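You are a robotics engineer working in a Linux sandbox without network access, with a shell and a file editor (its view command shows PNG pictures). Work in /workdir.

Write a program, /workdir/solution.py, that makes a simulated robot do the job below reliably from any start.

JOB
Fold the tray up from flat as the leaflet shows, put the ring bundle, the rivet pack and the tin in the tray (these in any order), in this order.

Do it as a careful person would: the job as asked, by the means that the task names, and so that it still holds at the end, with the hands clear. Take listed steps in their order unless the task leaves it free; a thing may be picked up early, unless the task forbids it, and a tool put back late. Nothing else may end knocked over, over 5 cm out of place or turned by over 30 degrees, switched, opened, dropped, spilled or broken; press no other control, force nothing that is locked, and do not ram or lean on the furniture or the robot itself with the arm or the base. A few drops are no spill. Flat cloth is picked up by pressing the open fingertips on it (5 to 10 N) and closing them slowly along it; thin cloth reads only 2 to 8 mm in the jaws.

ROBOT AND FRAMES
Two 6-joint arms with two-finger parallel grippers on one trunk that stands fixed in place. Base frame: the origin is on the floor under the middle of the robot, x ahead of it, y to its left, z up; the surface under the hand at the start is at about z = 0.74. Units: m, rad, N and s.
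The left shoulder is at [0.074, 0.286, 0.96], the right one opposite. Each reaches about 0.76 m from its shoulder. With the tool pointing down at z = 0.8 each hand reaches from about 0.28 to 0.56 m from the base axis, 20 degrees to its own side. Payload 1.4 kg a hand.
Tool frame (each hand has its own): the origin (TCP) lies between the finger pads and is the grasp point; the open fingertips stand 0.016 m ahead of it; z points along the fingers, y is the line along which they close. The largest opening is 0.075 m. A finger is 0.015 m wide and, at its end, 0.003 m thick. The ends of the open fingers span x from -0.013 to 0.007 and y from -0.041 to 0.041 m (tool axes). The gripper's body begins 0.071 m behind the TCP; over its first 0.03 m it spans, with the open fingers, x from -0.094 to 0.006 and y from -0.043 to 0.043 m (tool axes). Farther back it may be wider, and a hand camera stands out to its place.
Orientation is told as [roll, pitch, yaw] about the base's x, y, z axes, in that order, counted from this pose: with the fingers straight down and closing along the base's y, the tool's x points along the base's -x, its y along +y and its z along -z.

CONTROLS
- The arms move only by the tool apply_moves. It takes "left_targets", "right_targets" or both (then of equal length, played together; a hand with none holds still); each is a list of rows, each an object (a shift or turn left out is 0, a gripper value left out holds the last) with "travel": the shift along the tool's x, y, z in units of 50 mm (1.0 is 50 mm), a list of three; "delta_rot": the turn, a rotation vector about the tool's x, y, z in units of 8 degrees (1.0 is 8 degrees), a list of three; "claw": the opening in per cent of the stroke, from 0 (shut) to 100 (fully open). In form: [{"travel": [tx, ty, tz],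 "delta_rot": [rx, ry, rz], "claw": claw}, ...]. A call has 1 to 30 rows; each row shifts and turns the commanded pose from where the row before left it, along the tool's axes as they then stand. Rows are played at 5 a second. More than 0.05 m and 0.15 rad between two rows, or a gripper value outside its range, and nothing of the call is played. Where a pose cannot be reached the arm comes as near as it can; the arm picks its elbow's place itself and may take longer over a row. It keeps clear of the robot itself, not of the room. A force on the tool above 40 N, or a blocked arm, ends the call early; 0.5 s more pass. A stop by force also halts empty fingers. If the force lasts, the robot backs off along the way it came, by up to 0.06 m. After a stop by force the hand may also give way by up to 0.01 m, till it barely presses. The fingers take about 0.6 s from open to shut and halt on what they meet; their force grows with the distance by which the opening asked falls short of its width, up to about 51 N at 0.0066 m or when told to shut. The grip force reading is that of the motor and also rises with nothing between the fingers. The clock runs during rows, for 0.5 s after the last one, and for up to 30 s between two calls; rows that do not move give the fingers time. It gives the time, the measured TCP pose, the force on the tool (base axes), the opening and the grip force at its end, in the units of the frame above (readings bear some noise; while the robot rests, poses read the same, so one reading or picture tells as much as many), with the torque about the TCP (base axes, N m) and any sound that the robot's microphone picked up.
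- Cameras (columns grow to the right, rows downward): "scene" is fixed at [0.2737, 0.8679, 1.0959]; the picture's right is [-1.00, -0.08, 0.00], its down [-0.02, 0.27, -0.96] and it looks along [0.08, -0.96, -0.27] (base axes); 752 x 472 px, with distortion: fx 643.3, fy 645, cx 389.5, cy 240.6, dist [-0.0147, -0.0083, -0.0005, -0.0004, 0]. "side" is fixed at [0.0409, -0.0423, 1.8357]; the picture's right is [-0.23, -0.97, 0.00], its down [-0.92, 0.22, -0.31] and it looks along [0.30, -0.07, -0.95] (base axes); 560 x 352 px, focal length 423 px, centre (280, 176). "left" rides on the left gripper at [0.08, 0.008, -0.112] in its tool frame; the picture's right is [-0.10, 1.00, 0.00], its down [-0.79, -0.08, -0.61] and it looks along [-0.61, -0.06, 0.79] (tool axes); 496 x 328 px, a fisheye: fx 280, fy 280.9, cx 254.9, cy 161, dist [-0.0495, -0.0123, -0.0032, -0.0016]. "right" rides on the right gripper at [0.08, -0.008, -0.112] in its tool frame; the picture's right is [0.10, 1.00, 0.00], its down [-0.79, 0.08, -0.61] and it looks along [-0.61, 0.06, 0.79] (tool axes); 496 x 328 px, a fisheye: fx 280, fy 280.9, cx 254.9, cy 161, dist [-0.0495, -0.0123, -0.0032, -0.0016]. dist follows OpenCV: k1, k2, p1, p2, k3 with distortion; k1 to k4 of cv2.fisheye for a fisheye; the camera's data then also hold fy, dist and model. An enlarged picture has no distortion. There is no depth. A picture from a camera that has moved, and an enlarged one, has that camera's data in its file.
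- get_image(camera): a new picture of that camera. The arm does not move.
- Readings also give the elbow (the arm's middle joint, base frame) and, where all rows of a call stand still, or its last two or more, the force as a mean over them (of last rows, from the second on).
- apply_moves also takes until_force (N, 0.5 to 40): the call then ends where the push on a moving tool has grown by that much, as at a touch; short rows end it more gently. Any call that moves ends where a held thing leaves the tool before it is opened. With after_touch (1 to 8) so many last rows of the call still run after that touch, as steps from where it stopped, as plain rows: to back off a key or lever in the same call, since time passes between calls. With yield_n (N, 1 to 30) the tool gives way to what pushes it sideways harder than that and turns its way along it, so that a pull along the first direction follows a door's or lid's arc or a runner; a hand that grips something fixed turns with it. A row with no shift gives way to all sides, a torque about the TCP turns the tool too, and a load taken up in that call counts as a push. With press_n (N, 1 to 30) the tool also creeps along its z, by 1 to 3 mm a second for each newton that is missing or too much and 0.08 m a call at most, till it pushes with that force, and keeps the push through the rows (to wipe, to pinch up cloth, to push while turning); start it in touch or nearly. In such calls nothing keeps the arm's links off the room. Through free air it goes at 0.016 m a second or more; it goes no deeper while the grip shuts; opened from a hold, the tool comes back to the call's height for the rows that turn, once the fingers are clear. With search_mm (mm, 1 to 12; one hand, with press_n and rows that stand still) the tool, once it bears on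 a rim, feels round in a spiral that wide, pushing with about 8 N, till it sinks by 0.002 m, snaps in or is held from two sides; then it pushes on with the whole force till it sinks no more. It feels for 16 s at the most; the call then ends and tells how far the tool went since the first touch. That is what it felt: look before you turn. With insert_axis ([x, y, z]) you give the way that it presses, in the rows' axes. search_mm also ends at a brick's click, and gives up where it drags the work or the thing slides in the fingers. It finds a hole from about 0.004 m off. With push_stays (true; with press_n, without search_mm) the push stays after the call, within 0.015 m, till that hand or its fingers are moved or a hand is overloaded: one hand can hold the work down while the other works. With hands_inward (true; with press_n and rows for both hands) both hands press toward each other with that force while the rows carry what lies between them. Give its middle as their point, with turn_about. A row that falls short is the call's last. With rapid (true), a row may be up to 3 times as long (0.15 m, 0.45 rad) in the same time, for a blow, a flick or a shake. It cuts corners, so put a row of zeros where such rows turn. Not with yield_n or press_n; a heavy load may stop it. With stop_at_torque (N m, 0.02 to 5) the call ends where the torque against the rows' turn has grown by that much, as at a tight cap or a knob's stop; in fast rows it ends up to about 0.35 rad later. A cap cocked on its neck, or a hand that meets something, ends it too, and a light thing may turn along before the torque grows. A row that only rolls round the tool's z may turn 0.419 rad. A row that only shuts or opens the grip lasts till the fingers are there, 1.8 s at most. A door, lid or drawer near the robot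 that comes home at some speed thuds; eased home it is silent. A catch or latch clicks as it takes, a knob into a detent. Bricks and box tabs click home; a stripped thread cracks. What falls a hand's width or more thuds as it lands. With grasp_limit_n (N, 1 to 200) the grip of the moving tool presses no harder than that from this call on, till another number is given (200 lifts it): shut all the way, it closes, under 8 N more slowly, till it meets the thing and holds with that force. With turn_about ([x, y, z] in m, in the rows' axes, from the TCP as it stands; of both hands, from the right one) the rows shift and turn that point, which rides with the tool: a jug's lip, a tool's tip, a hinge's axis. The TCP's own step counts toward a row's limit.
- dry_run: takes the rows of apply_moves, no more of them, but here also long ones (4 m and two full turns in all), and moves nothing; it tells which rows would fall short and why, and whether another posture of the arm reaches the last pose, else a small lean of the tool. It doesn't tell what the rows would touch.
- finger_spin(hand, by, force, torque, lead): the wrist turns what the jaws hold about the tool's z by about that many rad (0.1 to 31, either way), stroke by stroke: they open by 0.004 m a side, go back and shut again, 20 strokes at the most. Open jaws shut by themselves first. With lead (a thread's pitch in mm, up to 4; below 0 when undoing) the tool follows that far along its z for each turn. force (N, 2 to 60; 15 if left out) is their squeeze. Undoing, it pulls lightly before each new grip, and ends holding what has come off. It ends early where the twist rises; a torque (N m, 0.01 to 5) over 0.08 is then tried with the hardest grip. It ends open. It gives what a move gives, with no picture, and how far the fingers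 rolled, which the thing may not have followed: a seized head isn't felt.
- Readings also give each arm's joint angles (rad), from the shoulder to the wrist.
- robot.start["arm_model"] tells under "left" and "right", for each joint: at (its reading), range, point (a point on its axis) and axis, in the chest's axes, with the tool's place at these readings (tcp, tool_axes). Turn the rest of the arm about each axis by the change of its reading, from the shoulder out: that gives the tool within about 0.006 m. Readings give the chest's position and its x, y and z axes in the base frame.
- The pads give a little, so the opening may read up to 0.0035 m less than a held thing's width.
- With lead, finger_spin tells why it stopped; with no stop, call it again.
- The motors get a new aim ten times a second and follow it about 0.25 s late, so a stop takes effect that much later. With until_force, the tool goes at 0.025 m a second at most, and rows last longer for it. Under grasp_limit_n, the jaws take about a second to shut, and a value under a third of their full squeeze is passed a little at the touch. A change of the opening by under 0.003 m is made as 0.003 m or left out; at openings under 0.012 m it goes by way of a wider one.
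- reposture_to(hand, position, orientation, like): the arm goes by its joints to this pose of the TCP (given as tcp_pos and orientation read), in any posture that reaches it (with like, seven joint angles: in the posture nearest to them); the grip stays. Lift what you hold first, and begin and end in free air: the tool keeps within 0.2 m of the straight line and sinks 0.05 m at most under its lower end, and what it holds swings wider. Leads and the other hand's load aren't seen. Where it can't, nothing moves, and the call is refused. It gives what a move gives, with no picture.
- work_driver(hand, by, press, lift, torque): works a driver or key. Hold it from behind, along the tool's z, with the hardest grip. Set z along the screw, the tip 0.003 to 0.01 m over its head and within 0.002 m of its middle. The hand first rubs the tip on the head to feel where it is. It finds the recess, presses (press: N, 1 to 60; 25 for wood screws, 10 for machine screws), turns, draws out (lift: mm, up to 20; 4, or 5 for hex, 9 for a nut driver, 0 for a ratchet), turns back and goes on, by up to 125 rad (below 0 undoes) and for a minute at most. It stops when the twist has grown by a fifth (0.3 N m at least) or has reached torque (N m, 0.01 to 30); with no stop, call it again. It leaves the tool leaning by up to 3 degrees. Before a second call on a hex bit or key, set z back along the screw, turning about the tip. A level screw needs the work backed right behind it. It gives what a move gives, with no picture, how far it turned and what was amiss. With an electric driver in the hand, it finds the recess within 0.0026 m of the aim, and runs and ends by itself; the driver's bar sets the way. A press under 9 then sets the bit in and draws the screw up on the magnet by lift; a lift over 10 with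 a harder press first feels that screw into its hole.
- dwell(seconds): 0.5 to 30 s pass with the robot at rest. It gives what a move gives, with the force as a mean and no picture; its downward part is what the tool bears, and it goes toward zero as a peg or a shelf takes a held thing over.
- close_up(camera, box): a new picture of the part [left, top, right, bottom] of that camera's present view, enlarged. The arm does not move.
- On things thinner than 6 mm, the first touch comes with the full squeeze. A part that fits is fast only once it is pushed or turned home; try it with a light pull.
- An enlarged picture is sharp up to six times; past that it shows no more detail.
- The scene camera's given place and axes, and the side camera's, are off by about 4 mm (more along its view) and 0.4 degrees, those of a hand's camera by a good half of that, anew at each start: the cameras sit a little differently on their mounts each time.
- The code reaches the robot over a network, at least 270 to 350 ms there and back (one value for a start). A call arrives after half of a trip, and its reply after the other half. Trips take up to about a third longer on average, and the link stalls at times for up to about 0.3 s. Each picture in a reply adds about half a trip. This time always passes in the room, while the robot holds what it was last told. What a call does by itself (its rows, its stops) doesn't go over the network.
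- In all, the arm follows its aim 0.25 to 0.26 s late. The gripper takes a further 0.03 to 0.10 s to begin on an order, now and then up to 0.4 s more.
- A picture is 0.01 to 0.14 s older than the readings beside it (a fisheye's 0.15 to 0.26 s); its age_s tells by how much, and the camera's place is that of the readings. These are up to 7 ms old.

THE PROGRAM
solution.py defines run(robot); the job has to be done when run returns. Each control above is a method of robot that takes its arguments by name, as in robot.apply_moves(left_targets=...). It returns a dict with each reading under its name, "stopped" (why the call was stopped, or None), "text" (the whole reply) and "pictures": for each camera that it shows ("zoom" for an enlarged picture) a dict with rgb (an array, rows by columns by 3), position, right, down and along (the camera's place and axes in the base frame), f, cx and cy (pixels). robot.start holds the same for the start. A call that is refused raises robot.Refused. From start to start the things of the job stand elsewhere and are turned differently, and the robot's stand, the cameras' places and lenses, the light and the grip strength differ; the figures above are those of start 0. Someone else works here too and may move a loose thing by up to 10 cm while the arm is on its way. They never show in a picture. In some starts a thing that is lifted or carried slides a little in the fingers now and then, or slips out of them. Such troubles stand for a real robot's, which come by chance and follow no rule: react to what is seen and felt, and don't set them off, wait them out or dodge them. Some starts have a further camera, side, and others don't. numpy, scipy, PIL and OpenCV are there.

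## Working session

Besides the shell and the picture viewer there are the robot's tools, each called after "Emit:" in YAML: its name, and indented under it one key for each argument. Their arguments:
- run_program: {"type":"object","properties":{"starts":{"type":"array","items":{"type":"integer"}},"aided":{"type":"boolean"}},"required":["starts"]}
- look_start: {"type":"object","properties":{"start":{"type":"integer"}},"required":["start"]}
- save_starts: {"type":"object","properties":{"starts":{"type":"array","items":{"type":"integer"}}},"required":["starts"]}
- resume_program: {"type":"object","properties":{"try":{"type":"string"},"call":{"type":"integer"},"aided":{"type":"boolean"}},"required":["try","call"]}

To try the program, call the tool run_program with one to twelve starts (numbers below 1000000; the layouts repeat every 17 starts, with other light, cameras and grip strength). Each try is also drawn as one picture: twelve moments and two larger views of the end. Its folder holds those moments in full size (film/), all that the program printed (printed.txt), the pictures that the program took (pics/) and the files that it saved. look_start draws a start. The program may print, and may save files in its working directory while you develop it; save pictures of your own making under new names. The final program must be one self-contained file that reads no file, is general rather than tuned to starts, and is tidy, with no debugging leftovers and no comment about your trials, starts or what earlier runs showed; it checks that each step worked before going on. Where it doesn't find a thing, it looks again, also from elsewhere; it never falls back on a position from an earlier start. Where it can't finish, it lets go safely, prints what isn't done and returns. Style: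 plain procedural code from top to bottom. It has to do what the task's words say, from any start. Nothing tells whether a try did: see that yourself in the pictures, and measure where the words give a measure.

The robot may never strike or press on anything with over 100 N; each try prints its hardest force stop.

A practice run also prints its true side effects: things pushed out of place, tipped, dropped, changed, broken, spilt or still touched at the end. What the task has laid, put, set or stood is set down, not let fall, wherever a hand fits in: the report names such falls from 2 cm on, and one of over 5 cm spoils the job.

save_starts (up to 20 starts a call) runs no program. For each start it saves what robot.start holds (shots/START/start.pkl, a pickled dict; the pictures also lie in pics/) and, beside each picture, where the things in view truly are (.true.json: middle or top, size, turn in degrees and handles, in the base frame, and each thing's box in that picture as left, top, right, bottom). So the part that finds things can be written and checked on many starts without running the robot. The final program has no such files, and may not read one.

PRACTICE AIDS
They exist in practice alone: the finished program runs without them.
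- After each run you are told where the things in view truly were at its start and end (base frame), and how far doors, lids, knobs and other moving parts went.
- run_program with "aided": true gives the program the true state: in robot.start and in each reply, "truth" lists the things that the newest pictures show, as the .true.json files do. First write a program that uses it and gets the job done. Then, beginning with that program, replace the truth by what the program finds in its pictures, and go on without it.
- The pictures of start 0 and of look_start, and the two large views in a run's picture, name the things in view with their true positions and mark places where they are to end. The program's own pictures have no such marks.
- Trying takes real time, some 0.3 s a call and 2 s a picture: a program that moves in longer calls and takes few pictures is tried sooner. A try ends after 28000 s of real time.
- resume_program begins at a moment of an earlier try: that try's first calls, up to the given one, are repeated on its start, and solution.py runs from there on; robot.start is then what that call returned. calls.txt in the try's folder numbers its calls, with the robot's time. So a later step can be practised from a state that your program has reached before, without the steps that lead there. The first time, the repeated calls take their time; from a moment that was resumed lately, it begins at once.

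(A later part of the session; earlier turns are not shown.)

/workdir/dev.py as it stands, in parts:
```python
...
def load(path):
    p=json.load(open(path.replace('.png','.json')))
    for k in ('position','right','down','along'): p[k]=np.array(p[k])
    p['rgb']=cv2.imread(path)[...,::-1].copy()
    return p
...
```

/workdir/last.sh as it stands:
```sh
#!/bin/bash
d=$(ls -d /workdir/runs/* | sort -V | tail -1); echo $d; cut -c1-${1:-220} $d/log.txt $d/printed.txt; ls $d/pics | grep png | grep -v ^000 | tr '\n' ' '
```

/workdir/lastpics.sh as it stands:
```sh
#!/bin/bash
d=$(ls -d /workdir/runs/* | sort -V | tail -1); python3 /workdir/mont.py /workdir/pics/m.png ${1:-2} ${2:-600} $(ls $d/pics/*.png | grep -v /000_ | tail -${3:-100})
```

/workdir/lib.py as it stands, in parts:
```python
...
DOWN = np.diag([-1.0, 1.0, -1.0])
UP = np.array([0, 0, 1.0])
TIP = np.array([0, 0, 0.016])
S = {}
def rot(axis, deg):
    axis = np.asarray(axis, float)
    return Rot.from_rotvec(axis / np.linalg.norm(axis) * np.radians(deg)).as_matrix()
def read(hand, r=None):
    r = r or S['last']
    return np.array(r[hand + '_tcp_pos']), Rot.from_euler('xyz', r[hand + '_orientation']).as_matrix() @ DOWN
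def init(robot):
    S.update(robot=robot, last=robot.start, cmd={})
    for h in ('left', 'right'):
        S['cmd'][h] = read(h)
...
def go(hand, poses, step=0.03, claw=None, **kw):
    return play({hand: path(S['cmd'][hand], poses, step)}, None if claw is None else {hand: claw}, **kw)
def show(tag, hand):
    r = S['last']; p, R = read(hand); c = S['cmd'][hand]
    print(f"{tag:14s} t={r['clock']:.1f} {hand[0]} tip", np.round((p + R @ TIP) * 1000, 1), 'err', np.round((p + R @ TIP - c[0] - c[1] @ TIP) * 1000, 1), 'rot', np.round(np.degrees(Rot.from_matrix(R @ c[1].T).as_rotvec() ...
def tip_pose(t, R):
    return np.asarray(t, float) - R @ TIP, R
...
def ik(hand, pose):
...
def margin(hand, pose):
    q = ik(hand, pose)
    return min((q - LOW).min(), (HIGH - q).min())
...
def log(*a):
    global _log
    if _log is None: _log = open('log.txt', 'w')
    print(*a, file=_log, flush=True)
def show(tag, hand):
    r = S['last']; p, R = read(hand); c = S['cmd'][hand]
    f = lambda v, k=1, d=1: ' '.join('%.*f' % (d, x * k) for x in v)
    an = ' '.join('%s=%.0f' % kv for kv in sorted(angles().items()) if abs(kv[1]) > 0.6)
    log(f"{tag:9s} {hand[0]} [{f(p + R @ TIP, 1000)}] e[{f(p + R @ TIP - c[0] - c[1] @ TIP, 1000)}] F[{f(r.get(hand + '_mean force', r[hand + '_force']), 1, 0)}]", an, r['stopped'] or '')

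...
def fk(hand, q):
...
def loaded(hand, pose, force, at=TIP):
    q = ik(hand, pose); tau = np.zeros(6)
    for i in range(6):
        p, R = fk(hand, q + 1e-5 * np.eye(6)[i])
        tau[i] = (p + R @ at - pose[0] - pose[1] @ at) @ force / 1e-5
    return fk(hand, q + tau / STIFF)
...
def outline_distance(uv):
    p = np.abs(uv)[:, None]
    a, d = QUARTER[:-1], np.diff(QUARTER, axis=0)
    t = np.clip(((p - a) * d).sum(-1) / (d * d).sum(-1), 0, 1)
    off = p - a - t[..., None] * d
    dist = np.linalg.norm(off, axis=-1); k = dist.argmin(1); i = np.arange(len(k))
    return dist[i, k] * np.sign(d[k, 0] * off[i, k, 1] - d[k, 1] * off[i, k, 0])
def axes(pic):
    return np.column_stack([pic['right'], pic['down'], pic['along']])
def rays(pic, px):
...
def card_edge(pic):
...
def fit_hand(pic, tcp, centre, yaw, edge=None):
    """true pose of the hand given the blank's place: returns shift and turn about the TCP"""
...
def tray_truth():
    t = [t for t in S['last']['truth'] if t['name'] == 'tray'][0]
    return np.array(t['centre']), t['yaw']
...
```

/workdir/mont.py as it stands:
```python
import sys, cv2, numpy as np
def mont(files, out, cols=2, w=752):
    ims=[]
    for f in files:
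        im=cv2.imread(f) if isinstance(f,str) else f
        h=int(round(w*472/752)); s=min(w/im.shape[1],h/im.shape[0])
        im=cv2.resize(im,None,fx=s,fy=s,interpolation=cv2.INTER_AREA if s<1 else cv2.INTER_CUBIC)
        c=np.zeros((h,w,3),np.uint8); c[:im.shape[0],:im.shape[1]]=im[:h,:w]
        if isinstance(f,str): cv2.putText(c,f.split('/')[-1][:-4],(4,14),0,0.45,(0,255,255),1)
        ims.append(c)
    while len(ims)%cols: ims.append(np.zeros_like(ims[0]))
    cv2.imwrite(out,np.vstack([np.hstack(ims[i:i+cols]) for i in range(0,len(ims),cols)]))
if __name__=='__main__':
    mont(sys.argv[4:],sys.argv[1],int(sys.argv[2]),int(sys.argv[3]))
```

View /workdir/pics/m.png

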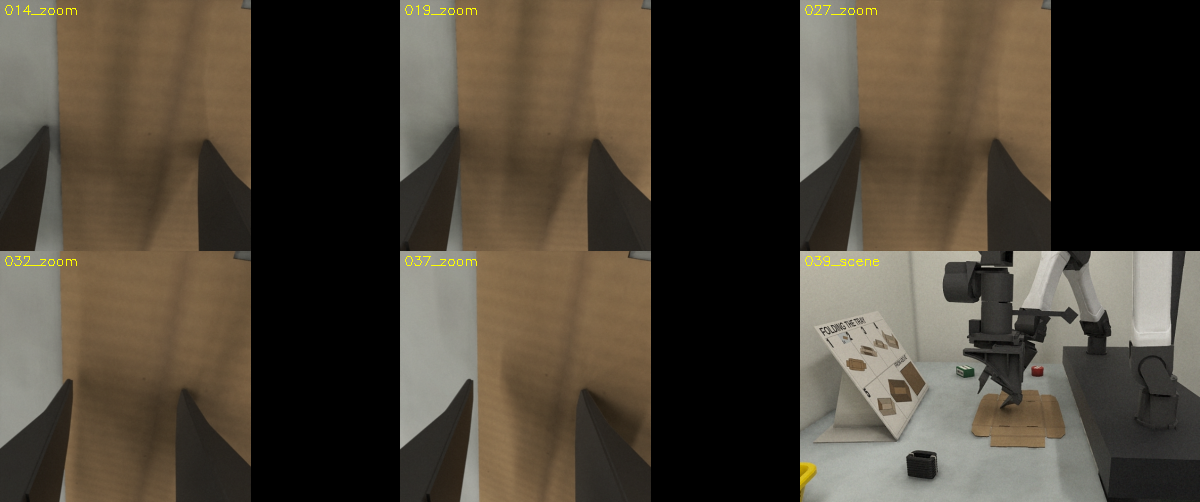

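```bash
cd /workdir
cat > exp.py <<'EOF'
def run(robot):
    init(robot)
    c,yaw=tray_truth(); rng=np.random.default_rng(1); data=[]
    for h,s in (('right',1),('left',-1)):
        o='left' if h=='right' else 'right'
        go(o,[tip_pose([0.3,0.33*s,0.92],DOWN)],claw=100)
        k=0; last=None
        poses=[]
        while len(poses)<16:
            R=rot([1,0,0],rng.uniform(-30,30))@rot([0,1,0],rng.uniform(-35,20))@rot(UP,s*rng.uniform(-40,110))@DOWN
            aim=c+np.r_[rng.uniform(-0.06,0.06,2),0]; cam=R@[0.08,0,-0.128]; al=R@[-0.35,0,0.93]
            z=rng.uniform(0.79,0.87)
            if al[2]>-0.6: continue
            t=aim-al/al[2]*(0.74-z-cam[2])-cam; t[2]=z
            p=tip_pose(t,R)
            if margin(h,p)>0.15 and (p[0]+R@[0.08,0,-0.112])[0]>0.2 and (p[0]+R@[-0.044,0,-0.166])[0]>0.22 and t[0]<0.42 and t[0]>0.24: poses.append(p)
        poses.sort(key=lambda p: ik(h,p)[5])
        for p in poses:
            q0=ik(h,S['cmd'][h]); q1=ik(h,p)
            go(h,[fk(h,q0+(q1-q0)*t) for t in (0.25,0.5,0.75,1)],still=3); show('p',h)
            pic=robot.get_image(camera=h)['pictures'][h]
            data.append((h,pic,{k:v for k,v in S['last'].items() if k!='pictures'},S['cmd'][h]))
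        go(h,[tip_pose([0.3,-0.2*s,0.92],DOWN)])
    pickle.dump((c,yaw,data),open('cal.pkl','wb'))
EOF
cat lib.py exp.py > solution.py
```

```text
(no output)
```

Emit:
run_program:
  starts: [0,11]
  aided: true

```text
start 0: the program ran to its end; ended at 115 s after 68 calls; force stops 0; side effects: none; picture: runs/012_start0/film.png
truly, at the start (base frame, m): tray middle [0.313, -0.029, 0.741], turned 92.0 degrees; ring bundle middle [0.479, 0.303, 0.761], turned 171.0 degrees; tray inside top [0.309, -0.029, 0.742], turned 92.0 degrees; rivet pack middle [0.542, -0.419, 0.756], turned 128.0 degrees; tin middle [0.258, -0.441, 0.756], turned -117.0 degrees; tray right outer wall middle [0.308, 0.098, 0.741], turned to 0.0 degrees (shut 90.0, open 0.0); tray right back ear middle [0.218, 0.096, 0.741], turned to 0.0 degrees (shut 90.0, open 0.0); tray back wall middle [0.221, -0.032, 0.741], turned to 0.0 degrees (shut 90.0, open 0.0); tray right wall top middle [0.307, 0.126, 0.741], turned to 0.0 degrees (shut 90.0, open 0.0); tray right inner wall middle [0.306, 0.154, 0.741], turned to 0.0 degrees (shut 90.0, open 0.0); tray right front ear middle [0.399, 0.102, 0.741], turned to 0.0 degrees (shut 90.0, open 0.0); tray front wall middle [0.405, -0.026, 0.741], turned to 0.0 degrees (shut 90.0, open 0.0); tray left wall top middle [0.318, -0.184, 0.741], turned to 0.0 degrees (shut 90.0, open 0.0); tray left outer wall middle [0.317, -0.156, 0.741], turned to 0.0 degrees (shut 90.0, open 0.0); tray left inner wall middle [0.319, -0.212, 0.741], turned to 0.0 degrees (shut 90.0, open 0.0); tray left back ear middle [0.226, -0.16, 0.741], turned to 0.0 degrees (shut 90.0, open 0.0)
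truly, at the end (base frame, m): tray middle [0.313, -0.029, 0.741], turned 92.0 degrees; ring bundle middle [0.479, 0.303, 0.761], turned 171.0 degrees; tray inside top [0.309, -0.029, 0.742], turned 92.0 degrees; rivet pack middle [0.542, -0.419, 0.756], turned 128.0 degrees; tin middle [0.258, -0.441, 0.756], turned -117.0 degrees; tray right inner wall middle [0.306, 0.154, 0.741], turned to 0.0 degrees (shut 90.0, open 0.0); tray right wall top middle [0.307, 0.126, 0.741], turned to 0.0 degrees (shut 90.0, open 0.0); tray right outer wall middle [0.308, 0.098, 0.741], turned to 0.0 degrees (shut 90.0, open 0.0); tray left inner wall middle [0.319, -0.212, 0.741], turned to 0.0 degrees (shut 90.0, open 0.0); tray right back ear middle [0.218, 0.096, 0.741], turned to 0.0 degrees (shut 90.0, open 0.0); tray right front ear middle [0.399, 0.102, 0.741], turned to 0.0 degrees (shut 90.0, open 0.0); tray left wall top middle [0.318, -0.184, 0.741], turned to 0.0 degrees (shut 90.0, open 0.0); tray left outer wall middle [0.317, -0.156, 0.741], turned to 0.0 degrees (shut 90.0, open 0.0); tray left back ear middle [0.226, -0.16, 0.741], turned to 0.0 degrees (shut 90.0, open 0.0); tray left front ear middle [0.407, -0.153, 0.741], turned to 0.0 degrees (shut 90.0, open 0.0); tray back wall middle [0.221, -0.032, 0.741], turned to 0.0 degrees (shut 90.0, open 0.0)
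truly, parts that move: tray right outer wall turns from 90 (shut) to 0 (open) degrees: 0 at the start, 0 to 0 on the way, 0 at the end; tray right back ear turns from 90 (shut) to 0 (open) degrees: 0 at the start, 0 to 0 on the way, 0 at the end; tray back wall turns from 90 (shut) to 0 (open) degrees: 0 at the start, 0 to 0 on the way, 0 at the end; tray right wall top turns from 90 (shut) to 0 (open) degrees: 0 at the start, 0 to 0 on the way, 0 at the end; tray right inner wall turns from 90 (shut) to 0 (open) degrees: 0 at the start, 0 to 0 on the way, 0 at the end; tray right front ear turns from 90 (shut) to 0 (open) degrees: 0 at the start, 0 to 0 on the way, 0 at the end; tray front wall turns from 90 (shut) to 0 (open) degrees: 0 at the start, 0 to 0 on the way, 0 at the end; tray left wall top turns from 90 (shut) to 0 (open) degrees: 0 at the start, 0 to 0 on the way, 0 at the end

start 11: the program ran to its end; ended at 118 s after 68 calls; force stops 0; side effects: none; picture: runs/012_start11/film.png
truly, at the start (base frame, m): tray middle [0.363, 0.011, 0.741], turned -79.0 degrees; ring bundle middle [0.554, 0.272, 0.761], turned 127.0 degrees; tray inside top [0.367, 0.011, 0.742], turned -79.0 degrees; rivet pack middle [0.51, -0.345, 0.756], turned -109.0 degrees; tin middle [0.318, -0.252, 0.756], turned 106.0 degrees; tray left outer wall middle [0.337, 0.135, 0.741], turned to 0.0 degrees (shut 90.0, open 0.0); tray left wall top middle [0.332, 0.163, 0.741], turned to 0.0 degrees (shut 90.0, open 0.0); tray left front ear middle [0.249, 0.118, 0.741], turned to 0.0 degrees (shut 90.0, open 0.0); tray left inner wall middle [0.326, 0.19, 0.741], turned to 0.0 degrees (shut 90.0, open 0.0); tray front wall middle [0.272, -0.008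, 0.741], turned to 0.0 degrees (shut 90.0, open 0.0); tray left back ear middle [0.426, 0.154, 0.741], turned to 0.0 degrees (shut 90.0, open 0.0); tray back wall middle [0.453, 0.029, 0.741], turned to 0.0 degrees (shut 90.0, open 0.0); tray right front ear middle [0.299, -0.132, 0.741], turned to 0.0 degrees (shut 90.0, open 0.0); tray right wall top middle [0.394, -0.141, 0.741], turned to 0.0 degrees (shut 90.0, open 0.0); tray right inner wall middle [0.399, -0.169, 0.741], turned to 0.0 degrees (shut 90.0, open 0.0); tray right outer wall middle [0.388, -0.114, 0.741], turned to 0.0 degrees (shut 90.0, open 0.0)
truly, at the end (base frame, m): tray middle [0.363, 0.011, 0.741], turned -79.0 degrees; ring bundle middle [0.554, 0.272, 0.761], turned 127.0 degrees; tray inside top [0.367, 0.011, 0.742], turned -79.0 degrees; rivet pack middle [0.51, -0.345, 0.756], turned -109.0 degrees; tin middle [0.318, -0.252, 0.756], turned 106.0 degrees; tray left inner wall middle [0.326, 0.19, 0.741], turned to 0.0 degrees (shut 90.0, open 0.0); tray left wall top middle [0.332, 0.163, 0.741], turned to 0.0 degrees (shut 90.0, open 0.0); tray left outer wall middle [0.337, 0.135, 0.741], turned to 0.0 degrees (shut 90.0, open 0.0); tray left front ear middle [0.249, 0.118, 0.741], turned to 0.0 degrees (shut 90.0, open 0.0); tray left back ear middle [0.426, 0.154, 0.741], turned to 0.0 degrees (shut 90.0, open 0.0); tray right inner wall middle [0.399, -0.169, 0.741], turned to 0.0 degrees (shut 90.0, open 0.0); tray right front ear middle [0.299, -0.132, 0.741], turned to 0.0 degrees (shut 90.0, open 0.0); tray front wall middle [0.272, -0.008, 0.741], turned to 0.0 degrees (shut 90.0, open 0.0); tray right wall top middle [0.394, -0.141, 0.741], turned to 0.0 degrees (shut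 90.0, open 0.0); tray back wall middle [0.453, 0.029, 0.741], turned to 0.0 degrees (shut 90.0, open 0.0); tray right outer wall middle [0.388, -0.114, 0.741], turned to 0.0 degrees (shut 90.0, open 0.0)
truly, parts that move: tray left outer wall turns from 90 (shut) to 0 (open) degrees: 0 at the start, 0 to 0 on the way, 0 at the end; tray left wall top turns from 90 (shut) to 0 (open) degrees: 0 at the start, 0 to 0 on the way, 0 at the end; tray left front ear turns from 90 (shut) to 0 (open) degrees: 0 at the start, 0 to 0 on the way, 0 at the end; tray left inner wall turns from 90 (shut) to 0 (open) degrees: 0 at the start, 0 to 0 on the way, 0 at the end; tray front wall turns from 90 (shut) to 0 (open) degrees: 0 at the start, 0 to 0 on the way, 0 at the end; tray left back ear turns from 90 (shut) to 0 (open) degrees: 0 at the start, 0 to 0 on the way, 0 at the end; tray back wall turns from 90 (shut) to 0 (open) degrees: 0 at the start, 0 to 0 on the way, 0 at the end; tray right front ear turns from 90 (shut) to 0 (open) degrees: 0 at the start, 0 to 0 on the way, 0 at the end
```

```bash
cd /workdir; cat > calfit.py <<'EOF'
from lib import *
import sys
def grav(h,q):
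    # unit-free gravity levers
    s=1.0 if h=='right' else -1.0
    pts=lambda q: None
    p4=q[1]+q[2]+q[3]
    g4=np.sin(p4)*(0.074+0.06*np.sin(q[4]))*1.0
    g3=g4*1.0+np.sin(q[1]+q[2]-0.24)*0.252*2.0
    g2=g3+np.sin(q[1])*0.264*3.2
    g5=np.cos(p4)*np.cos(q[4])*0.06
    return np.array([0,g2,g3,g4,g5,0])*9.81
for run in sys.argv[1:]:
  c,yaw,data=pickle.load(open(run+'/cal.pkl','rb'))
  if 'start0' in run: yaw=91.7
  for h in ('right','left'):
    D=[]
    for hh,pic,r,cmd in data:
        if hh!=h: continue
        e=card_edge(pic)
        if len(e)<150: continue
        x,m,n,N=fit_hand(pic,read(h,r)[0],c,yaw,e)
        if m>0.4: continue
        pose=read(h,r); q=ik(h,pose)
        d=rays(pic,e[::3])@axes(pic).T@pose[1]; o=pose[1].T@(pic['position']-pose[0])
        tq=ik(h,(pose[0]+x[:3],Rot.from_rotvec(x[3:]).as_matrix()@pose[1]))-q
        D.append((q,d,o,ik(h,cmd)-q,x,tq))
    print(run,h,len(D))
    if '0' in run[-1]:
      for q,d,o,dq,x,tq in D: print('  q',np.round(q,1),'dq',np.round(np.degrees(tq),1),'lag',np.round(np.degrees(dq),1))
    B=rot(UP,yaw)
    def poses(x,use):
        out=[]
        for q,d,o,dq,_,_ in D:
            p,R=fk(h,q+x[:6]+use[0]*x[12:18]*grav(h,q)*0.1+use[1]*x[18:24]*np.tanh(dq/0.002))
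            out.append((p+use[2]*(R@x[6:9])+use[3]*x[24:27],R@Rot.from_rotvec(use[2]*x[9:12]).as_matrix()))
        return out
    def res(x,use):
        rr=[]
        for (p,R),(q,d,o,dq,_,_) in zip(poses(x,use),D):
            oo=p+R@o; dd=d@R.T; k=(0.742-oo[2])/np.minimum(dd[:,2],-0.05)
            rr.append(outline_distance(((oo+dd*k[:,None]-c)@B)[:,:2])/k*280)
        return np.r_[np.concatenate(rr),x/0.05]
    for use in ((0,0,0,0),(0,0,1,0),(1,0,1,0),(1,1,1,0),(1,1,1,1)):
        x=np.zeros(27)
        for sc in (8,1): x=least_squares(res,x,args=(use,),loss='soft_l1',f_scale=sc,max_nfev=15).x
        err=[(p-(fk(h,q)[0]+xx[:3]))*1000 for (p,R),(q,_,_,_,xx,_) in zip(poses(x,use),D)]
        print(use,'px %.2f'%np.median(np.abs(res(x,use))),'mm',np.round(np.median(np.abs(err),0),1),'off',np.round(np.degrees(x[:6]),1),'tool',np.round(x[6:9]*1000,1),np.round(np.degrees(x[9:12]),1),'g',np.round(np.degrees(x[13:17])*.1,2),'b',np.round(np.degrees(x[18:24]),2),np.round(x[24:]*1000,1))
EOF
time python3 calfit.py runs/012_start0 runs/012_start11
```

```text
runs/012_start0 right 16
  q [ 0.4  0.4  1.8  0.9  1.1 -1. ] dq [ 1.2 -1.7  1.4 -2.3  2.  -3.9] lag [-0.2  0.4 -0.2  0.3 -0.3 -0.3]
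  q [ 0.8  0.3  2.1  0.4  1.3 -0.6] dq [ 1.5 -0.8  0.5 -1.7  2.7 -3.9] lag [-0.3 -0.2 -0.1  0.4  0.2 -0.3]
  q [ 0.8  1.   1.   1.4  1.8 -0.6] dq [ 1.3  0.6 -1.2 -1.2  2.  -3.4] lag [ 0.   0.7 -0.9  0.6  0.3  0.1]
  q [ 0.8  0.7  1.5  1.   1.4 -0.5] dq [ 1.4 -0.5  0.5 -2.2  2.3 -3.8] lag [-0.1 -0.6  0.6 -0.5 -0.2  0.3]
  q [ 0.3  0.1  2.1  0.8  1.1 -0.4] dq [ 2.4 -2.4  1.5 -2.7  2.4 -2.4] lag [-0.  -0.2  0.   0.1 -0.1  0.4]
  q [ 0.7  0.6  1.6  0.8  1.2 -0.4] dq [ 1.1 -0.8  0.9 -2.4  2.4 -3.9] lag [-0.  -0.1  0.4 -0.3  0.2  0.2]
  q [ 0.7  0.5  1.9  0.6  1.2 -0.1] dq [ 1.3 -0.9  0.8 -2.2  2.7 -3.8] lag [ 0.1 -0.3  0.3 -0.4  0.2  0.2]
  q [0.7 0.4 1.8 0.9 1.4 0.1] dq [ 2.3 -0.8  0.7 -2.3  3.  -2.7] lag [-0.  -0.4  0.2 -0.1  0.2  0.1]
  q [0.3 0.  2.4 0.4 1.2 0.4] dq [ 2.3 -2.1  1.5 -2.6  3.  -3. ] lag [-0.3 -0.3  0.4 -0.1 -0.3  0.2]
  q [0.6 0.9 1.2 1.1 1.5 0.6] dq [ 1.  -0.5  0.9 -2.8  2.1 -4. ] lag [ 0.3  0.9 -1.   0.6  0.2  0.3]
  q [0.7 0.8 1.4 1.2 1.6 0.6] dq [ 1.  -0.5  0.9 -2.9  1.9 -4. ] lag [ 0.1  0.2 -0.6  0.7  0.1  0.5]
  q [0.4 0.3 2.1 0.4 1.4 0.6] dq [ 2.  -1.2  1.  -2.1  2.9 -3.2] lag [-0.  -0.3 -0.   0.1  0.1  0.2]
  q [0.5 0.3 2.2 0.4 1.5 1.1] dq [ 1.7 -1.4  1.4 -2.6  2.9 -3.3] lag [ 0.2  0.1 -0.  -0.   0.1  0.5]
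  q [0.8 0.8 1.4 1.1 1.9 1.1] dq [ 1.1  0.5 -0.6 -1.5  2.2 -3.4] lag [ 0.1  0.7 -0.8  0.5  0.  -0. ]
  q [0.7 0.7 1.5 1.2 1.6 1.3] dq [ 1.6 -1.3  1.9 -3.3  2.5 -3.3] lag [-0.  -0.  -0.2  0.1 -0.3  0.2]
  q [0.9 0.7 1.5 1.  1.7 1.6] dq [ 1.4 -1.   1.8 -2.9  2.7 -3.8] lag [ 0.2  0.3 -0.8  0.6  0.5  0.2]
(0, 0, 0, 0) px 0.64 mm [1.5 1.2 2.9] off [ 1.1 -1.9  2.  -3.1  1.3 -4.8] tool [0. 0. 0.] [0. 0. 0.] g [0. 0. 0. 0.] b [0. 0. 0. 0. 0. 0.] [0. 0. 0.]
(0, 0, 1, 0) px 0.54 mm [2.7 1.4 3. ] off [ 1.2 -1.8  2.3 -3.6  1.5 -2.2] tool [-0.2  0.3 -1.4] [ 0.6  0.1 -2.2] g [0. 0. 0. 0.] b [0. 0. 0. 0. 0. 0.] [0. 0. 0.]
(1, 0, 1, 0) px 0.42 mm [2.9 1.2 2.6] off [ 1.2 -4.5  2.9 -2.8  1.5 -2.2] tool [-0.3  0.6  5.7] [ 0.8  0.2 -2.2] g [ 0.15 -0.1   1.49 -0.93] b [0. 0. 0. 0. 0. 0.] [0. 0. 0.]
(1, 1, 1, 0) px 0.38 mm [2.2 1.5 2.3] off [ 1.1 -3.6  2.8 -2.7  1.4 -2.2] tool [-1.   0.8  4.5] [ 0.8  0.3 -2.2] g [ 0.12 -0.16  1.49 -0.67] b [0.03 0.06 0.01 0.05 0.05 0.29] [0. 0. 0.]
(1, 1, 1, 1) px 0.30 mm [1.4 2.9 2.8] off [ 0.4 -2.1  1.7 -3.   1.9 -2.3] tool [-0.4 -0.8  4.5] [ 0.   0.1 -2.3] g [ 0.12  0.03  1.43 -2.19] b [-0.02 -0.05  0.02  0.04  0.   -0.03] [-2.5  7.8  9.6]
runs/012_start0 left 16
  q [ 1.   0.3  2.4 -0.1  1.7 -0.9] dq [ 0.9  0.2 -0.1 -1.   2.4 -0.1] lag [ 0.3  0.6 -0.2 -0.2  0.4 -0. ]
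  q [ 1.   0.4  1.8  0.7  1.5 -0.4] dq [ 0.9 -0.8  1.4 -1.9  2.9  0.2] lag [ 0.3  0.4 -0.3  0.2 -0.1  0.4]
  q [ 1.1  0.5  2.1  0.2  1.9 -0.2] dq [ 0.7 -0.6  1.5 -2.1  2.6 -0.3] lag [ 0.2  0.5 -0.2 -0.2  0.2  0.1]
  q [0.9 0.5 1.7 0.7 1.5 0.1] dq [ 1.9 -0.7  1.6 -2.2  3.9  1. ] lag [ 0.   0.2 -0.1  0.1  0.   0.4]
  q [0.8 0.7 1.7 0.5 1.5 0.3] dq [ 1.5 -1.1  2.1 -2.1  3.7  0.7] lag [-0.2  0.2  0.  -0.3  0.3  0.2]
  q [0.8 0.3 2.  0.5 1.5 0.4] dq [ 1.9 -0.6  1.3 -1.9  4.1  0.9] lag [-0.1 -0.2 -0.2  0.1 -0.3  0.2]
  q [0.8 1.  0.9 1.2 1.6 0.5] dq [ 0.9 -1.6  3.7 -3.4  2.7 -0.1] lag [-0.   0.8 -1.   0.5 -0.   0.2]
  q [0.7 0.6 1.9 0.4 1.4 0.5] dq [ 1.4 -0.3  1.4 -2.2  3.3  0.3] lag [-0.  -0.3  0.2  0.1 -0.2  0.1]
  q [0.6 0.8 1.3 0.9 1.2 0.5] dq [ 1.3 -0.7  1.6 -2.1  3.2  0.6] lag [ 0.1  0.9 -1.1  0.8 -0.1  0.2]
  q [0.8 0.6 1.8 0.5 1.5 0.5] dq [ 1.3 -1.   2.  -2.1  3.6  0.7] lag [ 0.1 -0.1  0.1 -0.5  0.1  0.1]
  q [0.7 0.5 1.9 0.3 1.5 0.6] dq [ 1.1 -0.1  1.1 -2.   3.1  0. ] lag [-0.1 -0.2  0.1 -0.2 -0.1 -0. ]
  q [1.  0.7 1.5 0.9 1.9 0.6] dq [ 1.1 -1.   2.  -1.7  3.   0.5] lag [ 0.1 -0.   0.   0.1  0.4  0.1]
  q [1.  1.  0.8 1.3 1.8 0.6] dq [ 1.  -2.   4.2 -3.2  2.9  0.5] lag [ 0.2  0.4 -0.5  0.4 -0.3  0.1]
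  q [0.9 0.9 1.2 1.  1.5 1.1] dq [ 1.2 -1.4  3.2 -3.   3.   0. ] lag [-0.1 -0.3 -0.1 -0.2  0.1  0.4]
  q [0.8 0.4 2.2 0.1 1.5 1.3] dq [ 2.2 -0.1  1.1 -1.9  4.2  1. ] lag [-0.1 -0.3  0.4 -0.4  0.2  0.3]
  q [0.8 0.7 1.2 1.3 1.7 1.4] dq [ 1.4 -1.5  3.1 -2.8  3.   0.9] lag [ 0.2  0.7 -0.9  0.5  0.4  0.3]
(0, 0, 0, 0) px 0.73 mm [2.7 1.5 0.8] off [ 1.   0.5 -0.4 -0.3  2.8 -0.3] tool [0. 0. 0.] [0. 0. 0.] g [0. 0. 0. 0.] b [0. 0. 0. 0. 0. 0.] [0. 0. 0.]
(0, 0, 1, 0) px 0.61 mm [1.3 1.3 0.7] off [ 1.3  0.3 -0.2 -0.4  3.   0.2] tool [1.3 3.5 0.6] [ 0.6 -0.3 -0.2] g [0. 0. 0. 0.] b [0. 0. 0. 0. 0. 0.] [0. 0. 0.]
(1, 0, 1, 0) px 0.60 mm [1.2 1.1 1. ] off [ 1.4  0.3 -1.3 -0.4  3.   0.2] tool [ 1.4  4.1 -0.5] [ 0.5 -0.4 -0.2] g [0.02 0.19 0.36 0.62] b [0. 0. 0. 0. 0. 0.] [0. 0. 0.]
(1, 1, 1, 0) px 0.34 mm [0.9 1.2 1.6] off [ 1.1 -1.3 -1.2 -0.6  2.7  0.2] tool [1.2 1.9 2.3] [-0.2 -0.3 -0.2] g [ 0.08  0.35  0.4  -0.72] b [-0.03 -0.06  0.08 -0.08 -0.04 -0.28] [0. 0. 0.]
(1, 1, 1, 1) px 0.29 mm [0.8 1.6 1.3] off [ 0.9 -1.9 -1.1 -0.3  2.7  0.1] tool [0.9 2.5 1.4] [-0.1 -0.2 -0.1] g [ 0.11  0.3   0.51 -0.46] b [-0.05 -0.07  0.06 -0.07 -0.03 -0.3 ] [-1.8 -0.4 -4.3]
runs/012_start11 right 16
(0, 0, 0, 0) px 0.99 mm [3.6 1.5 1.6] off [-0.3 -0.1  0.6 -1.1 -1.1 -1.2] tool [0. 0. 0.] [0. 0. 0.] g [0. 0. 0. 0.] b [0. 0. 0. 0. 0. 0.] [0. 0. 0.]
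(0, 0, 1, 0) px 0.58 mm [1.5 1.3 1.8] off [-0.   0.2  0.7 -1.4 -0.8 -0.5] tool [ 0.4  0.9 -3.4] [ 0.1 -0.6 -0.5] g [0. 0. 0. 0.] b [0. 0. 0. 0. 0. 0.] [0. 0. 0.]
(1, 0, 1, 0) px 0.46 mm [1.  1.1 1.7] off [-0.2 -2.7  2.3 -1.7 -0.8 -0.4] tool [-1.3  1.9  2. ] [ 0.4 -0.1 -0.4] g [ 0.15 -0.11  0.93 -0.72] b [0. 0. 0. 0. 0. 0.] [0. 0. 0.]
(1, 1, 1, 0) px 0.35 mm [1.3 1.4 1. ] off [-0.2 -3.   2.3 -1.4 -0.8 -0.5] tool [0.4 1.7 4.7] [ 0.4 -0.5 -0.5] g [ 0.16 -0.15  1.22 -1.64] b [-0.12 -0.03  0.06  0.1   0.01  0.05] [0. 0. 0.]
(1, 1, 1, 1) px 0.23 mm [2.6 2.4 1.9] off [-1.2 -2.5  1.9  0.3 -0.5 -0.7] tool [-0.8  0.7 -1.6] [-0.3 -0.  -0.7] g [ 0.2  -0.46  1.37 -0.61] b [-0.16 -0.05  0.05  0.07 -0.11 -0.02] [-5.4  8.  -5.8]
runs/012_start11 left 15
(0, 0, 0, 0) px 1.39 mm [1.3 5.3 0.6] off [ 0.3 -0.8  1.6 -0.6  2.3 -4.9] tool [0. 0. 0.] [0. 0. 0.] g [0. 0. 0. 0.] b [0. 0. 0. 0. 0. 0.] [0. 0. 0.]
(0, 0, 1, 0) px 0.63 mm [0.8 5.3 1.2] off [ 0.7 -1.1  1.1  0.2  2.5 -1.9] tool [1.4 4.4 2.7] [-0.2  1.   1.9] g [0. 0. 0. 0.] b [0. 0. 0. 0. 0. 0.] [0. 0. 0.]
(1, 0, 1, 0) px 0.40 mm [2.1 6.7 2.3] off [ 0.3 -1.2 -1.4  1.1  2.1 -2.1] tool [1.5 5.2 2.8] [0.  0.8 2.1] g [ 0.07  0.2   2.09 -0.68] b [0. 0. 0. 0. 0. 0.] [0. 0. 0.]
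(1, 1, 1, 0) px 0.26 mm [2.  5.  1.3] off [ 0.4  0.5 -3.   1.5  2.2 -2. ] tool [3.2 5.5 1.3] [0.3 0.3 2. ] g [-0.01  0.34  1.73  0.06] b [-0.25 -0.02 -0.08 -0.08 -0.17  0.2 ] [0. 0. 0.]
(1, 1, 1, 1) px 0.21 mm [0.9 3.1 0.9] off [ 1.1 -3.4  0.5  2.   2.5 -1.6] tool [ 2.7  3.  -5.2] [0.2 0.3 1.6] g [0.16 0.04 1.02 0.41] b [-0.15 -0.06 -0.16 -0.16 -0.09  0.08] [ 10.7  -3.  -14.4]
real	1m19.538s
user	1m45.919s
sys	0m0.667s
```

```bash
cd /workdir
cat >> lib.py <<'EOF'
OFF = {'right': np.radians([1.1, -1.9, 2.0, -3.1, 1.3, -4.8]), 'left': np.radians([1.0, 0.5, -0.4, -0.3, 2.8, -0.3])}
def want(hand, tip, R, force=None, at=TIP):
    pose = (np.asarray(tip, float) - R @ at, R)
    if margin(hand, pose) < 0.03: log('!!! reach', hand, np.round(ik(hand, pose), 2))
    pose = fk(hand, ik(hand, pose) - OFF[hand])
    return pose if force is None else loaded(hand, pose, np.asarray(force, float), at)
def true_pose(hand):
    return fk(hand, ik(hand, read(hand)) + OFF[hand])
def true_tip(hand, at=TIP):
    p, R = true_pose(hand)
    return p + R @ at
def reframe():
    T = {t['name']: t for t in S['last']['truth']}
    if 'tray' not in T: return
    c = np.array(T['tray']['centre']); c[2] = 0.74; a = np.radians(T['tray']['yaw'] % 180)
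    u = np.array([np.cos(a), np.sin(a), 0]); v = np.array([np.sin(a), -np.cos(a), 0])
    S['frame'] = (c, np.column_stack([u, v, UP]))
    return c, u, v
def P(a, b, z):
    return S['frame'][0] + S['frame'][1] @ [a, b, z]
EOF
cat > exp.py <<'EOF'
def run(robot):
    init(robot); c,u,v=reframe()
    R=rot(UP,92)@DOWN; h='right'
    go('left',[tip_pose([0.25,0.3,0.9],DOWN)])
    go(h,[tip_pose(P(-0.15,0.05,0.12),rot(UP,45)@DOWN),tip_pose(P(-0.06,0.09,0.04),R)],claw=100,still=2)
    robot.get_image(camera='side')
    A=lambda w: np.array([0,w/2+0.0015,0.016]); B=lambda w: np.array([0,-w/2,0.016])
    W=lambda: S['last'][h+'_grip_width']
    def sh(tag):
        show(tag+' g%.0f'%S['last'][h+'_grasp_force']+' B'+str(np.round(((true_tip(h,B(W()))-c)@S['frame'][1])[1:]*1000,1)),h,A(W()))
    Rt=lambda t: rot(u,-t)@R
    U=-0.02; pa=P(U,0.046,0.002)
    go(h,[want(h,pa+0.01*UP,Rt(-2.5),None,A(0.075))],step=0.01,still=2); sh('hover')
    go(h,[want(h,pa,Rt(-2.5),None,A(0.075)),want(h,pa,Rt(-2.5),-28*UP,A(0.075))],step=0.008,still=2); sh('down')
    go(h,[want(h,pa,Rt(-2.5),-28*UP,A(0.069))],claw=0,grasp_limit_n=11,still=5); sh('limit')
    pa=true_tip(h,A(W())); pa[2]=0.742
    for t in (0,4,10,15,20,25,30,35):
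        go(h,[want(h,pa,Rt(t),-30*UP,A(W()))],step=0.006,still=1); sh('tilt %d'%t)
    go(h,[want(h,pa,Rt(35),-15*UP,A(0.075))],claw=100,still=3); sh('open')
    go(h,[want(h,pa,Rt(t),-15*UP,A(0.075)) for t in (25,15,5,0)],still=2); sh('upright')
    robot.get_image(camera='scene')
EOF
cat lib.py exp.py > solution.py
```

```text
(no output)
```

Emit:
run_program:
  starts: [0]
  aided: true

```text
start 0: the program ran to its end; ended at 35 s after 17 calls; force stops 0; side effects: kit tray is still touched; picture: runs/013_start0/film.png
truly, at the start (base frame, m): tray middle [0.313, -0.029, 0.741], turned 92.0 degrees; ring bundle middle [0.479, 0.303, 0.761], turned 171.0 degrees; tray inside top [0.309, -0.029, 0.742], turned 92.0 degrees; rivet pack middle [0.542, -0.419, 0.756], turned 128.0 degrees; tin middle [0.258, -0.441, 0.756], turned -117.0 degrees; tray right outer wall middle [0.308, 0.098, 0.741], turned to 0.0 degrees (shut 90.0, open 0.0); tray right back ear middle [0.218, 0.096, 0.741], turned to 0.0 degrees (shut 90.0, open 0.0); tray back wall middle [0.221, -0.032, 0.741], turned to 0.0 degrees (shut 90.0, open 0.0); tray right wall top middle [0.307, 0.126, 0.741], turned to 0.0 degrees (shut 90.0, open 0.0); tray right inner wall middle [0.306, 0.154, 0.741], turned to 0.0 degrees (shut 90.0, open 0.0); tray right front ear middle [0.399, 0.102, 0.741], turned to 0.0 degrees (shut 90.0, open 0.0); tray front wall middle [0.405, -0.026, 0.741], turned to 0.0 degrees (shut 90.0, open 0.0); tray left wall top middle [0.318, -0.184, 0.741], turned to 0.0 degrees (shut 90.0, open 0.0); tray left outer wall middle [0.317, -0.156, 0.741], turned to 0.0 degrees (shut 90.0, open 0.0); tray left inner wall middle [0.319, -0.212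, 0.741], turned to 0.0 degrees (shut 90.0, open 0.0); tray left back ear middle [0.226, -0.16, 0.741], turned to 0.0 degrees (shut 90.0, open 0.0)
truly, at the end (base frame, m): tray middle [0.319, -0.028, 0.741], turned 92.0 degrees; ring bundle middle [0.479, 0.303, 0.761], turned 171.0 degrees; tray inside top [0.315, -0.028, 0.742], turned 92.0 degrees; rivet pack middle [0.542, -0.419, 0.756], turned 128.0 degrees; tin middle [0.258, -0.441, 0.756], turned -117.0 degrees; tray front wall middle [0.411, -0.024, 0.741], turned to 0.2 degrees (shut 90.0, open 0.0); tray left front ear middle [0.414, -0.152, 0.741], turned to 0.2 degrees (shut 90.0, open 0.0); tray left outer wall middle [0.323, -0.155, 0.741], turned to 0.0 degrees (shut 90.0, open 0.0); tray right front ear middle [0.405, 0.103, 0.741], turned to 0.0 degrees (shut 90.0, open 0.0); tray left wall top middle [0.324, -0.183, 0.741], turned to -0.0 degrees (shut 90.0, open 0.0); tray right outer wall middle [0.314, 0.099, 0.741], turned to 0.0 degrees (shut 90.0, open 0.0); tray back wall middle [0.227, -0.031, 0.741], turned to 0.0 degrees (shut 90.0, open 0.0); tray left inner wall middle [0.325, -0.211, 0.741], turned to -0.0 degrees (shut 90.0, open 0.0); tray right wall top middle [0.313, 0.128, 0.741], turned to -0.0 degrees (shut 90.0, open 0.0); tray left back ear middle [0.233, -0.158, 0.741], turned to 0.0 degrees (shut 90.0, open 0.0); tray right inner wall middle [0.312, 0.155, 0.741], turned to -0.0 degrees (shut 90.0, open 0.0)
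truly, parts that move: tray right outer wall turns from 90 (shut) to 0 (open) degrees: 0 at the start, 0 to 0 on the way, 0 at the end; tray right back ear turns from 90 (shut) to 0 (open) degrees: 0 at the start, 0 to 0 on the way, 0 at the end; tray back wall turns from 90 (shut) to 0 (open) degrees: 0 at the start, 0 to 0 on the way, 0 at the end; tray right wall top turns from 90 (shut) to 0 (open) degrees: 0 at the start, 0 to 0 on the way, -0 at the end; tray right inner wall turns from 90 (shut) to 0 (open) degrees: 0 at the start, 0 to 0 on the way, -0 at the end; tray right front ear turns from 90 (shut) to 0 (open) degrees: 0 at the start, 0 to 0 on the way, 0 at the end; tray front wall turns from 90 (shut) to 0 (open) degrees: 0 at the start, 0 to 14.9 on the way, 0.2 at the end; tray left wall top turns from 90 (shut) to 0 (open) degrees: 0 at the start, 0 to 0 on the way, -0 at the end
```

```bash
cd /workdir; ./last.sh
```

```text
/workdir/runs/013_start0
hover g0 B[123.8  11.3] r [-19.7 47.3 14.1] F[-6 -6 1] w75  
down g0 B[125.4   2.7] r [-19.7 49.0 4.2] F[-6 -3 28] w75  
limit g10 B[119.3   2.7] r [-19.5 49.5 4.3] F[-0 1 28] w68  
tilt 0 g9 B[119.1   4.3] r [-19.6 49.3 4.1] F[1 0 29] w68 fw=2 
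tilt 4 g9 B[117.2   8.3] r [-18.8 47.9 3.8] F[0 -0 30] w68 fw=7 
tilt 10 g11 B[115.   15.3] r [-20.3 47.1 3.7] F[-2 -2 30] w67 fw=15 
tilt 15 g0 B[96.7 14.3] r [-21.3 49.1 2.9] F[-4 -1 30] w48  
tilt 20 g0 B[61.7  5.8] r [-22.5 50.7 2.4] F[-6 2 29] w10  
tilt 25 g33 B[50.5  0.3] r [-23.8 49.2 -0.4] F[-2 -0 27] w0  
tilt 30 g33 B[48.5 -0.7] r [-24.0 47.2 -1.5] F[-0 -2 27] w0  
tilt 35 g33 B[48.5  0.2] r [-23.6 47.3 -0.6] F[1 1 27] w0  
open g0 B[114.1  51.1] r [-20.2 53.8 5.3] F[-1 1 13] w74  
upright g0 B[132.6   8.7] r [-18.4 56.2 5.7] F[-3 -2 16] w75  
004_side.png 022_scene.png 
```

```bash
cd /workdir; cat >> lib.py <<'EOF'
def project(p, X):
    c = (np.asarray(X) - p['position']) @ axes(p)
    x = c[..., 0] / c[..., 2]; y = c[..., 1] / c[..., 2]
    if p.get('model') == 'fisheye':
        rr = np.hypot(c[..., 0], c[..., 1]) + 1e-12; th = np.arctan2(rr, c[..., 2]); k = p['dist']
        td = th * (1 + k[0] * th ** 2 + k[1] * th ** 4 + k[2] * th ** 6 + k[3] * th ** 8); x = c[..., 0] / rr * td; y = c[..., 1] / rr * td
    elif 'dist' in p:
        k1, k2, p1, p2, k3 = p['dist']; r2 = x * x + y * y; g = 1 + k1 * r2 + k2 * r2 ** 2 + k3 * r2 ** 3
        x, y = x * g + 2 * p1 * x * y + p2 * (r2 + 2 * x * x), y * g + p1 * (r2 + 2 * y * y) + 2 * p2 * x * y
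    return np.stack([x * p['f'] + p['cx'], y * p.get('fy', p['f']) + p['cy']], -1)
def peek(X, size=0.12, cam='scene'):
    p = S['robot'].start['pictures'][cam]; c = project(p, X); r = size / 2 * p['f'] / np.linalg.norm(X - p['position'])
    H, W = p['rgb'].shape[:2]
    S['robot'].close_up(camera=cam, box=[int(max(c[0] - r, 0)), int(max(c[1] - r * 0.63, 0)), int(min(c[0] + r, W)), int(min(c[1] + r * 0.63, H))])
EOF
python3 - <<'EOF'
s=open('exp.py').read()
s=s.replace("claw=0,grasp_limit_n=11","claw=84,grasp_limit_n=14").replace("U=-0.02; pa=P(U,0.046,0.002)","U=0.0; pa=P(U,0.047,0.002)")
s=s.replace("for t in (0,4,10,15,20,25,30,35):","for t in (0,4,8,10,12,14,16,18,20,23,26,30):").replace("sh('tilt %d'%t)","sh('tilt %d'%t)\n        if t in (0,8,12,16,20,30): peek(P(U,0.095,0.012),0.1)")
s=s.replace("    robot.get_image(camera='scene')\n","").replace("Rt(35)","Rt(30)")
open('exp.py','w').write(s)
EOF
cat lib.py exp.py > solution.py
```

```text
(no output)
```

Emit:
run_program:
  starts: [0]
  aided: true

```text
start 0: the program ran to its end; ended at 41 s after 26 calls; force stops 0; side effects: kit tray is still touched; picture: runs/014_start0/film.png
truly, at the start (base frame, m): tray middle [0.313, -0.029, 0.741], turned 92.0 degrees; ring bundle middle [0.479, 0.303, 0.761], turned 171.0 degrees; tray inside top [0.309, -0.029, 0.742], turned 92.0 degrees; rivet pack middle [0.542, -0.419, 0.756], turned 128.0 degrees; tin middle [0.258, -0.441, 0.756], turned -117.0 degrees; tray right outer wall middle [0.308, 0.098, 0.741], turned to 0.0 degrees (shut 90.0, open 0.0); tray right back ear middle [0.218, 0.096, 0.741], turned to 0.0 degrees (shut 90.0, open 0.0); tray back wall middle [0.221, -0.032, 0.741], turned to 0.0 degrees (shut 90.0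, open 0.0); tray right wall top middle [0.307, 0.126, 0.741], turned to 0.0 degrees (shut 90.0, open 0.0); tray right inner wall middle [0.306, 0.154, 0.741], turned to 0.0 degrees (shut 90.0, open 0.0); tray right front ear middle [0.399, 0.102, 0.741], turned to 0.0 degrees (shut 90.0, open 0.0); tray front wall middle [0.405, -0.026, 0.741], turned to 0.0 degrees (shut 90.0, open 0.0); tray left wall top middle [0.318, -0.184, 0.741], turned to 0.0 degrees (shut 90.0, open 0.0); tray left outer wall middle [0.317, -0.156, 0.741], turned to 0.0 degrees (shut 90.0, open 0.0); tray left inner wall middle [0.319, -0.212, 0.741], turned to 0.0 degrees (shut 90.0, open 0.0); tray left back ear middle [0.226, -0.16, 0.741], turned to 0.0 degrees (shut 90.0, open 0.0)
truly, at the end (base frame, m): tray middle [0.315, -0.029, 0.741], turned 92.0 degrees; ring bundle middle [0.479, 0.303, 0.761], turned 171.0 degrees; tray inside top [0.311, -0.029, 0.742], turned 92.0 degrees; rivet pack middle [0.542, -0.419, 0.756], turned 128.0 degrees; tin middle [0.258, -0.441, 0.756], turned -117.0 degrees; tray front wall middle [0.407, -0.026, 0.741], turned to 0.0 degrees (shut 90.0, open 0.0); tray left front ear middle [0.409, -0.153, 0.741], turned to 0.0 degrees (shut 90.0, open 0.0); tray right front ear middle [0.401, 0.102, 0.741], turned to 0.0 degrees (shut 90.0, open 0.0); tray left outer wall middle [0.319, -0.156, 0.741], turned to 0.0 degrees (shut 90.0, open 0.0); tray right outer wall middle [0.31, 0.098, 0.741], turned to 0.0 degrees (shut 90.0, open 0.0); tray left wall top middle [0.32, -0.184, 0.741], turned to -0.0 degrees (shut 90.0, open 0.0); tray back wall middle [0.222, -0.032, 0.741], turned to 0.0 degrees (shut 90.0, open 0.0); tray right wall top middle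 [0.309, 0.126, 0.741], turned to -0.0 degrees (shut 90.0, open 0.0); tray left inner wall middle [0.321, -0.212, 0.741], turned to -0.0 degrees (shut 90.0, open 0.0); tray right inner wall middle [0.308, 0.154, 0.741], turned to -0.0 degrees (shut 90.0, open 0.0); tray left back ear middle [0.228, -0.159, 0.741], turned to 0.0 degrees (shut 90.0, open 0.0)
truly, parts that move: tray right outer wall turns from 90 (shut) to 0 (open) degrees: 0 at the start, 0 to 0 on the way, 0 at the end; tray right back ear turns from 90 (shut) to 0 (open) degrees: 0 at the start, 0 to 0 on the way, 0 at the end; tray back wall turns from 90 (shut) to 0 (open) degrees: 0 at the start, 0 to 0 on the way, 0 at the end; tray right wall top turns from 90 (shut) to 0 (open) degrees: 0 at the start, 0 to 0 on the way, -0 at the end; tray right inner wall turns from 90 (shut) to 0 (open) degrees: 0 at the start, 0 to 0 on the way, -0 at the end; tray right front ear turns from 90 (shut) to 0 (open) degrees: 0 at the start, 0 to 0.1 on the way, 0 at the end; tray front wall turns from 90 (shut) to 0 (open) degrees: 0 at the start, 0 to 11.3 on the way, 0 at the end; tray left wall top turns from 90 (shut) to 0 (open) degrees: 0 at the start, 0 to 0 on the way, -0 at the end
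```

```bash
cd /workdir; ./last.sh; ./lastpics.sh 3 500 6
```

```text
/workdir/runs/014_start0
hover g0 B[123.4  10.9] r [-1.3 47.0 14.0] F[-4 -4 1] w75  
down g0 B[125.    2.9] r [-1.1 48.5 4.6] F[-5 -2 29] w75  
limit g14 B[119.7   3.1] r [-0.8 49.9 4.6] F[-2 -1 28] w68  
tilt 0 g13 B[119.7   4. ] r [-1.4 49.9 4.3] F[1 0 29] w68 fw=1 
tilt 4 g13 B[117.4   7.7] r [-1.9 48.1 3.7] F[1 2 30] w68 fw=6 
tilt 8 g11 B[115.4  11.7] r [-2.3 46.8 3.5] F[-0 0 30] w68 fw=11 
tilt 10 g0 B[113.1  13.8] r [-3.1 47.2 3.3] F[-0 0 30] w65  
tilt 12 g0 B[109.4  15.6] r [-4.0 47.4 3.1] F[-1 1 29] w62  
tilt 14 g0 B[108.   16.7] r [-3.7 46.5 2.5] F[-1 1 30] w62  
tilt 16 g0 B[107.5  19.3] r [-4.2 46.7 2.7] F[-1 -0 30] w62  
tilt 18 g0 B[106.6  21.3] r [-4.8 46.5 2.3] F[-0 1 30] w62  
tilt 20 g0 B[105.2  22.6] r [-5.1 46.0 1.6] F[-1 1 29] w61  
tilt 23 g0 B[103.2  24.6] r [-5.7 45.2 0.7] F[-1 -1 29] w61  
tilt 26 g0 B[102.2  26.8] r [-6.3 45.5 0.3] F[-0 -0 29] w61  
tilt 30 g0 B[99.3 28.9] r [-7.0 44.6 -1.3] F[0 0 29] w61  
open g0 B[113.7  44.1] r [-2.8 48.7 5.2] F[-3 -1 17] w74  
upright g0 B[127.3   7.8] r [-1.5 51.0 6.2] F[-3 -2 17] w75  
004_side.png 010_zoom.png 014_zoom.png 017_zoom.png 021_zoom.png 025_zoom.png 029_zoom.png 
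```

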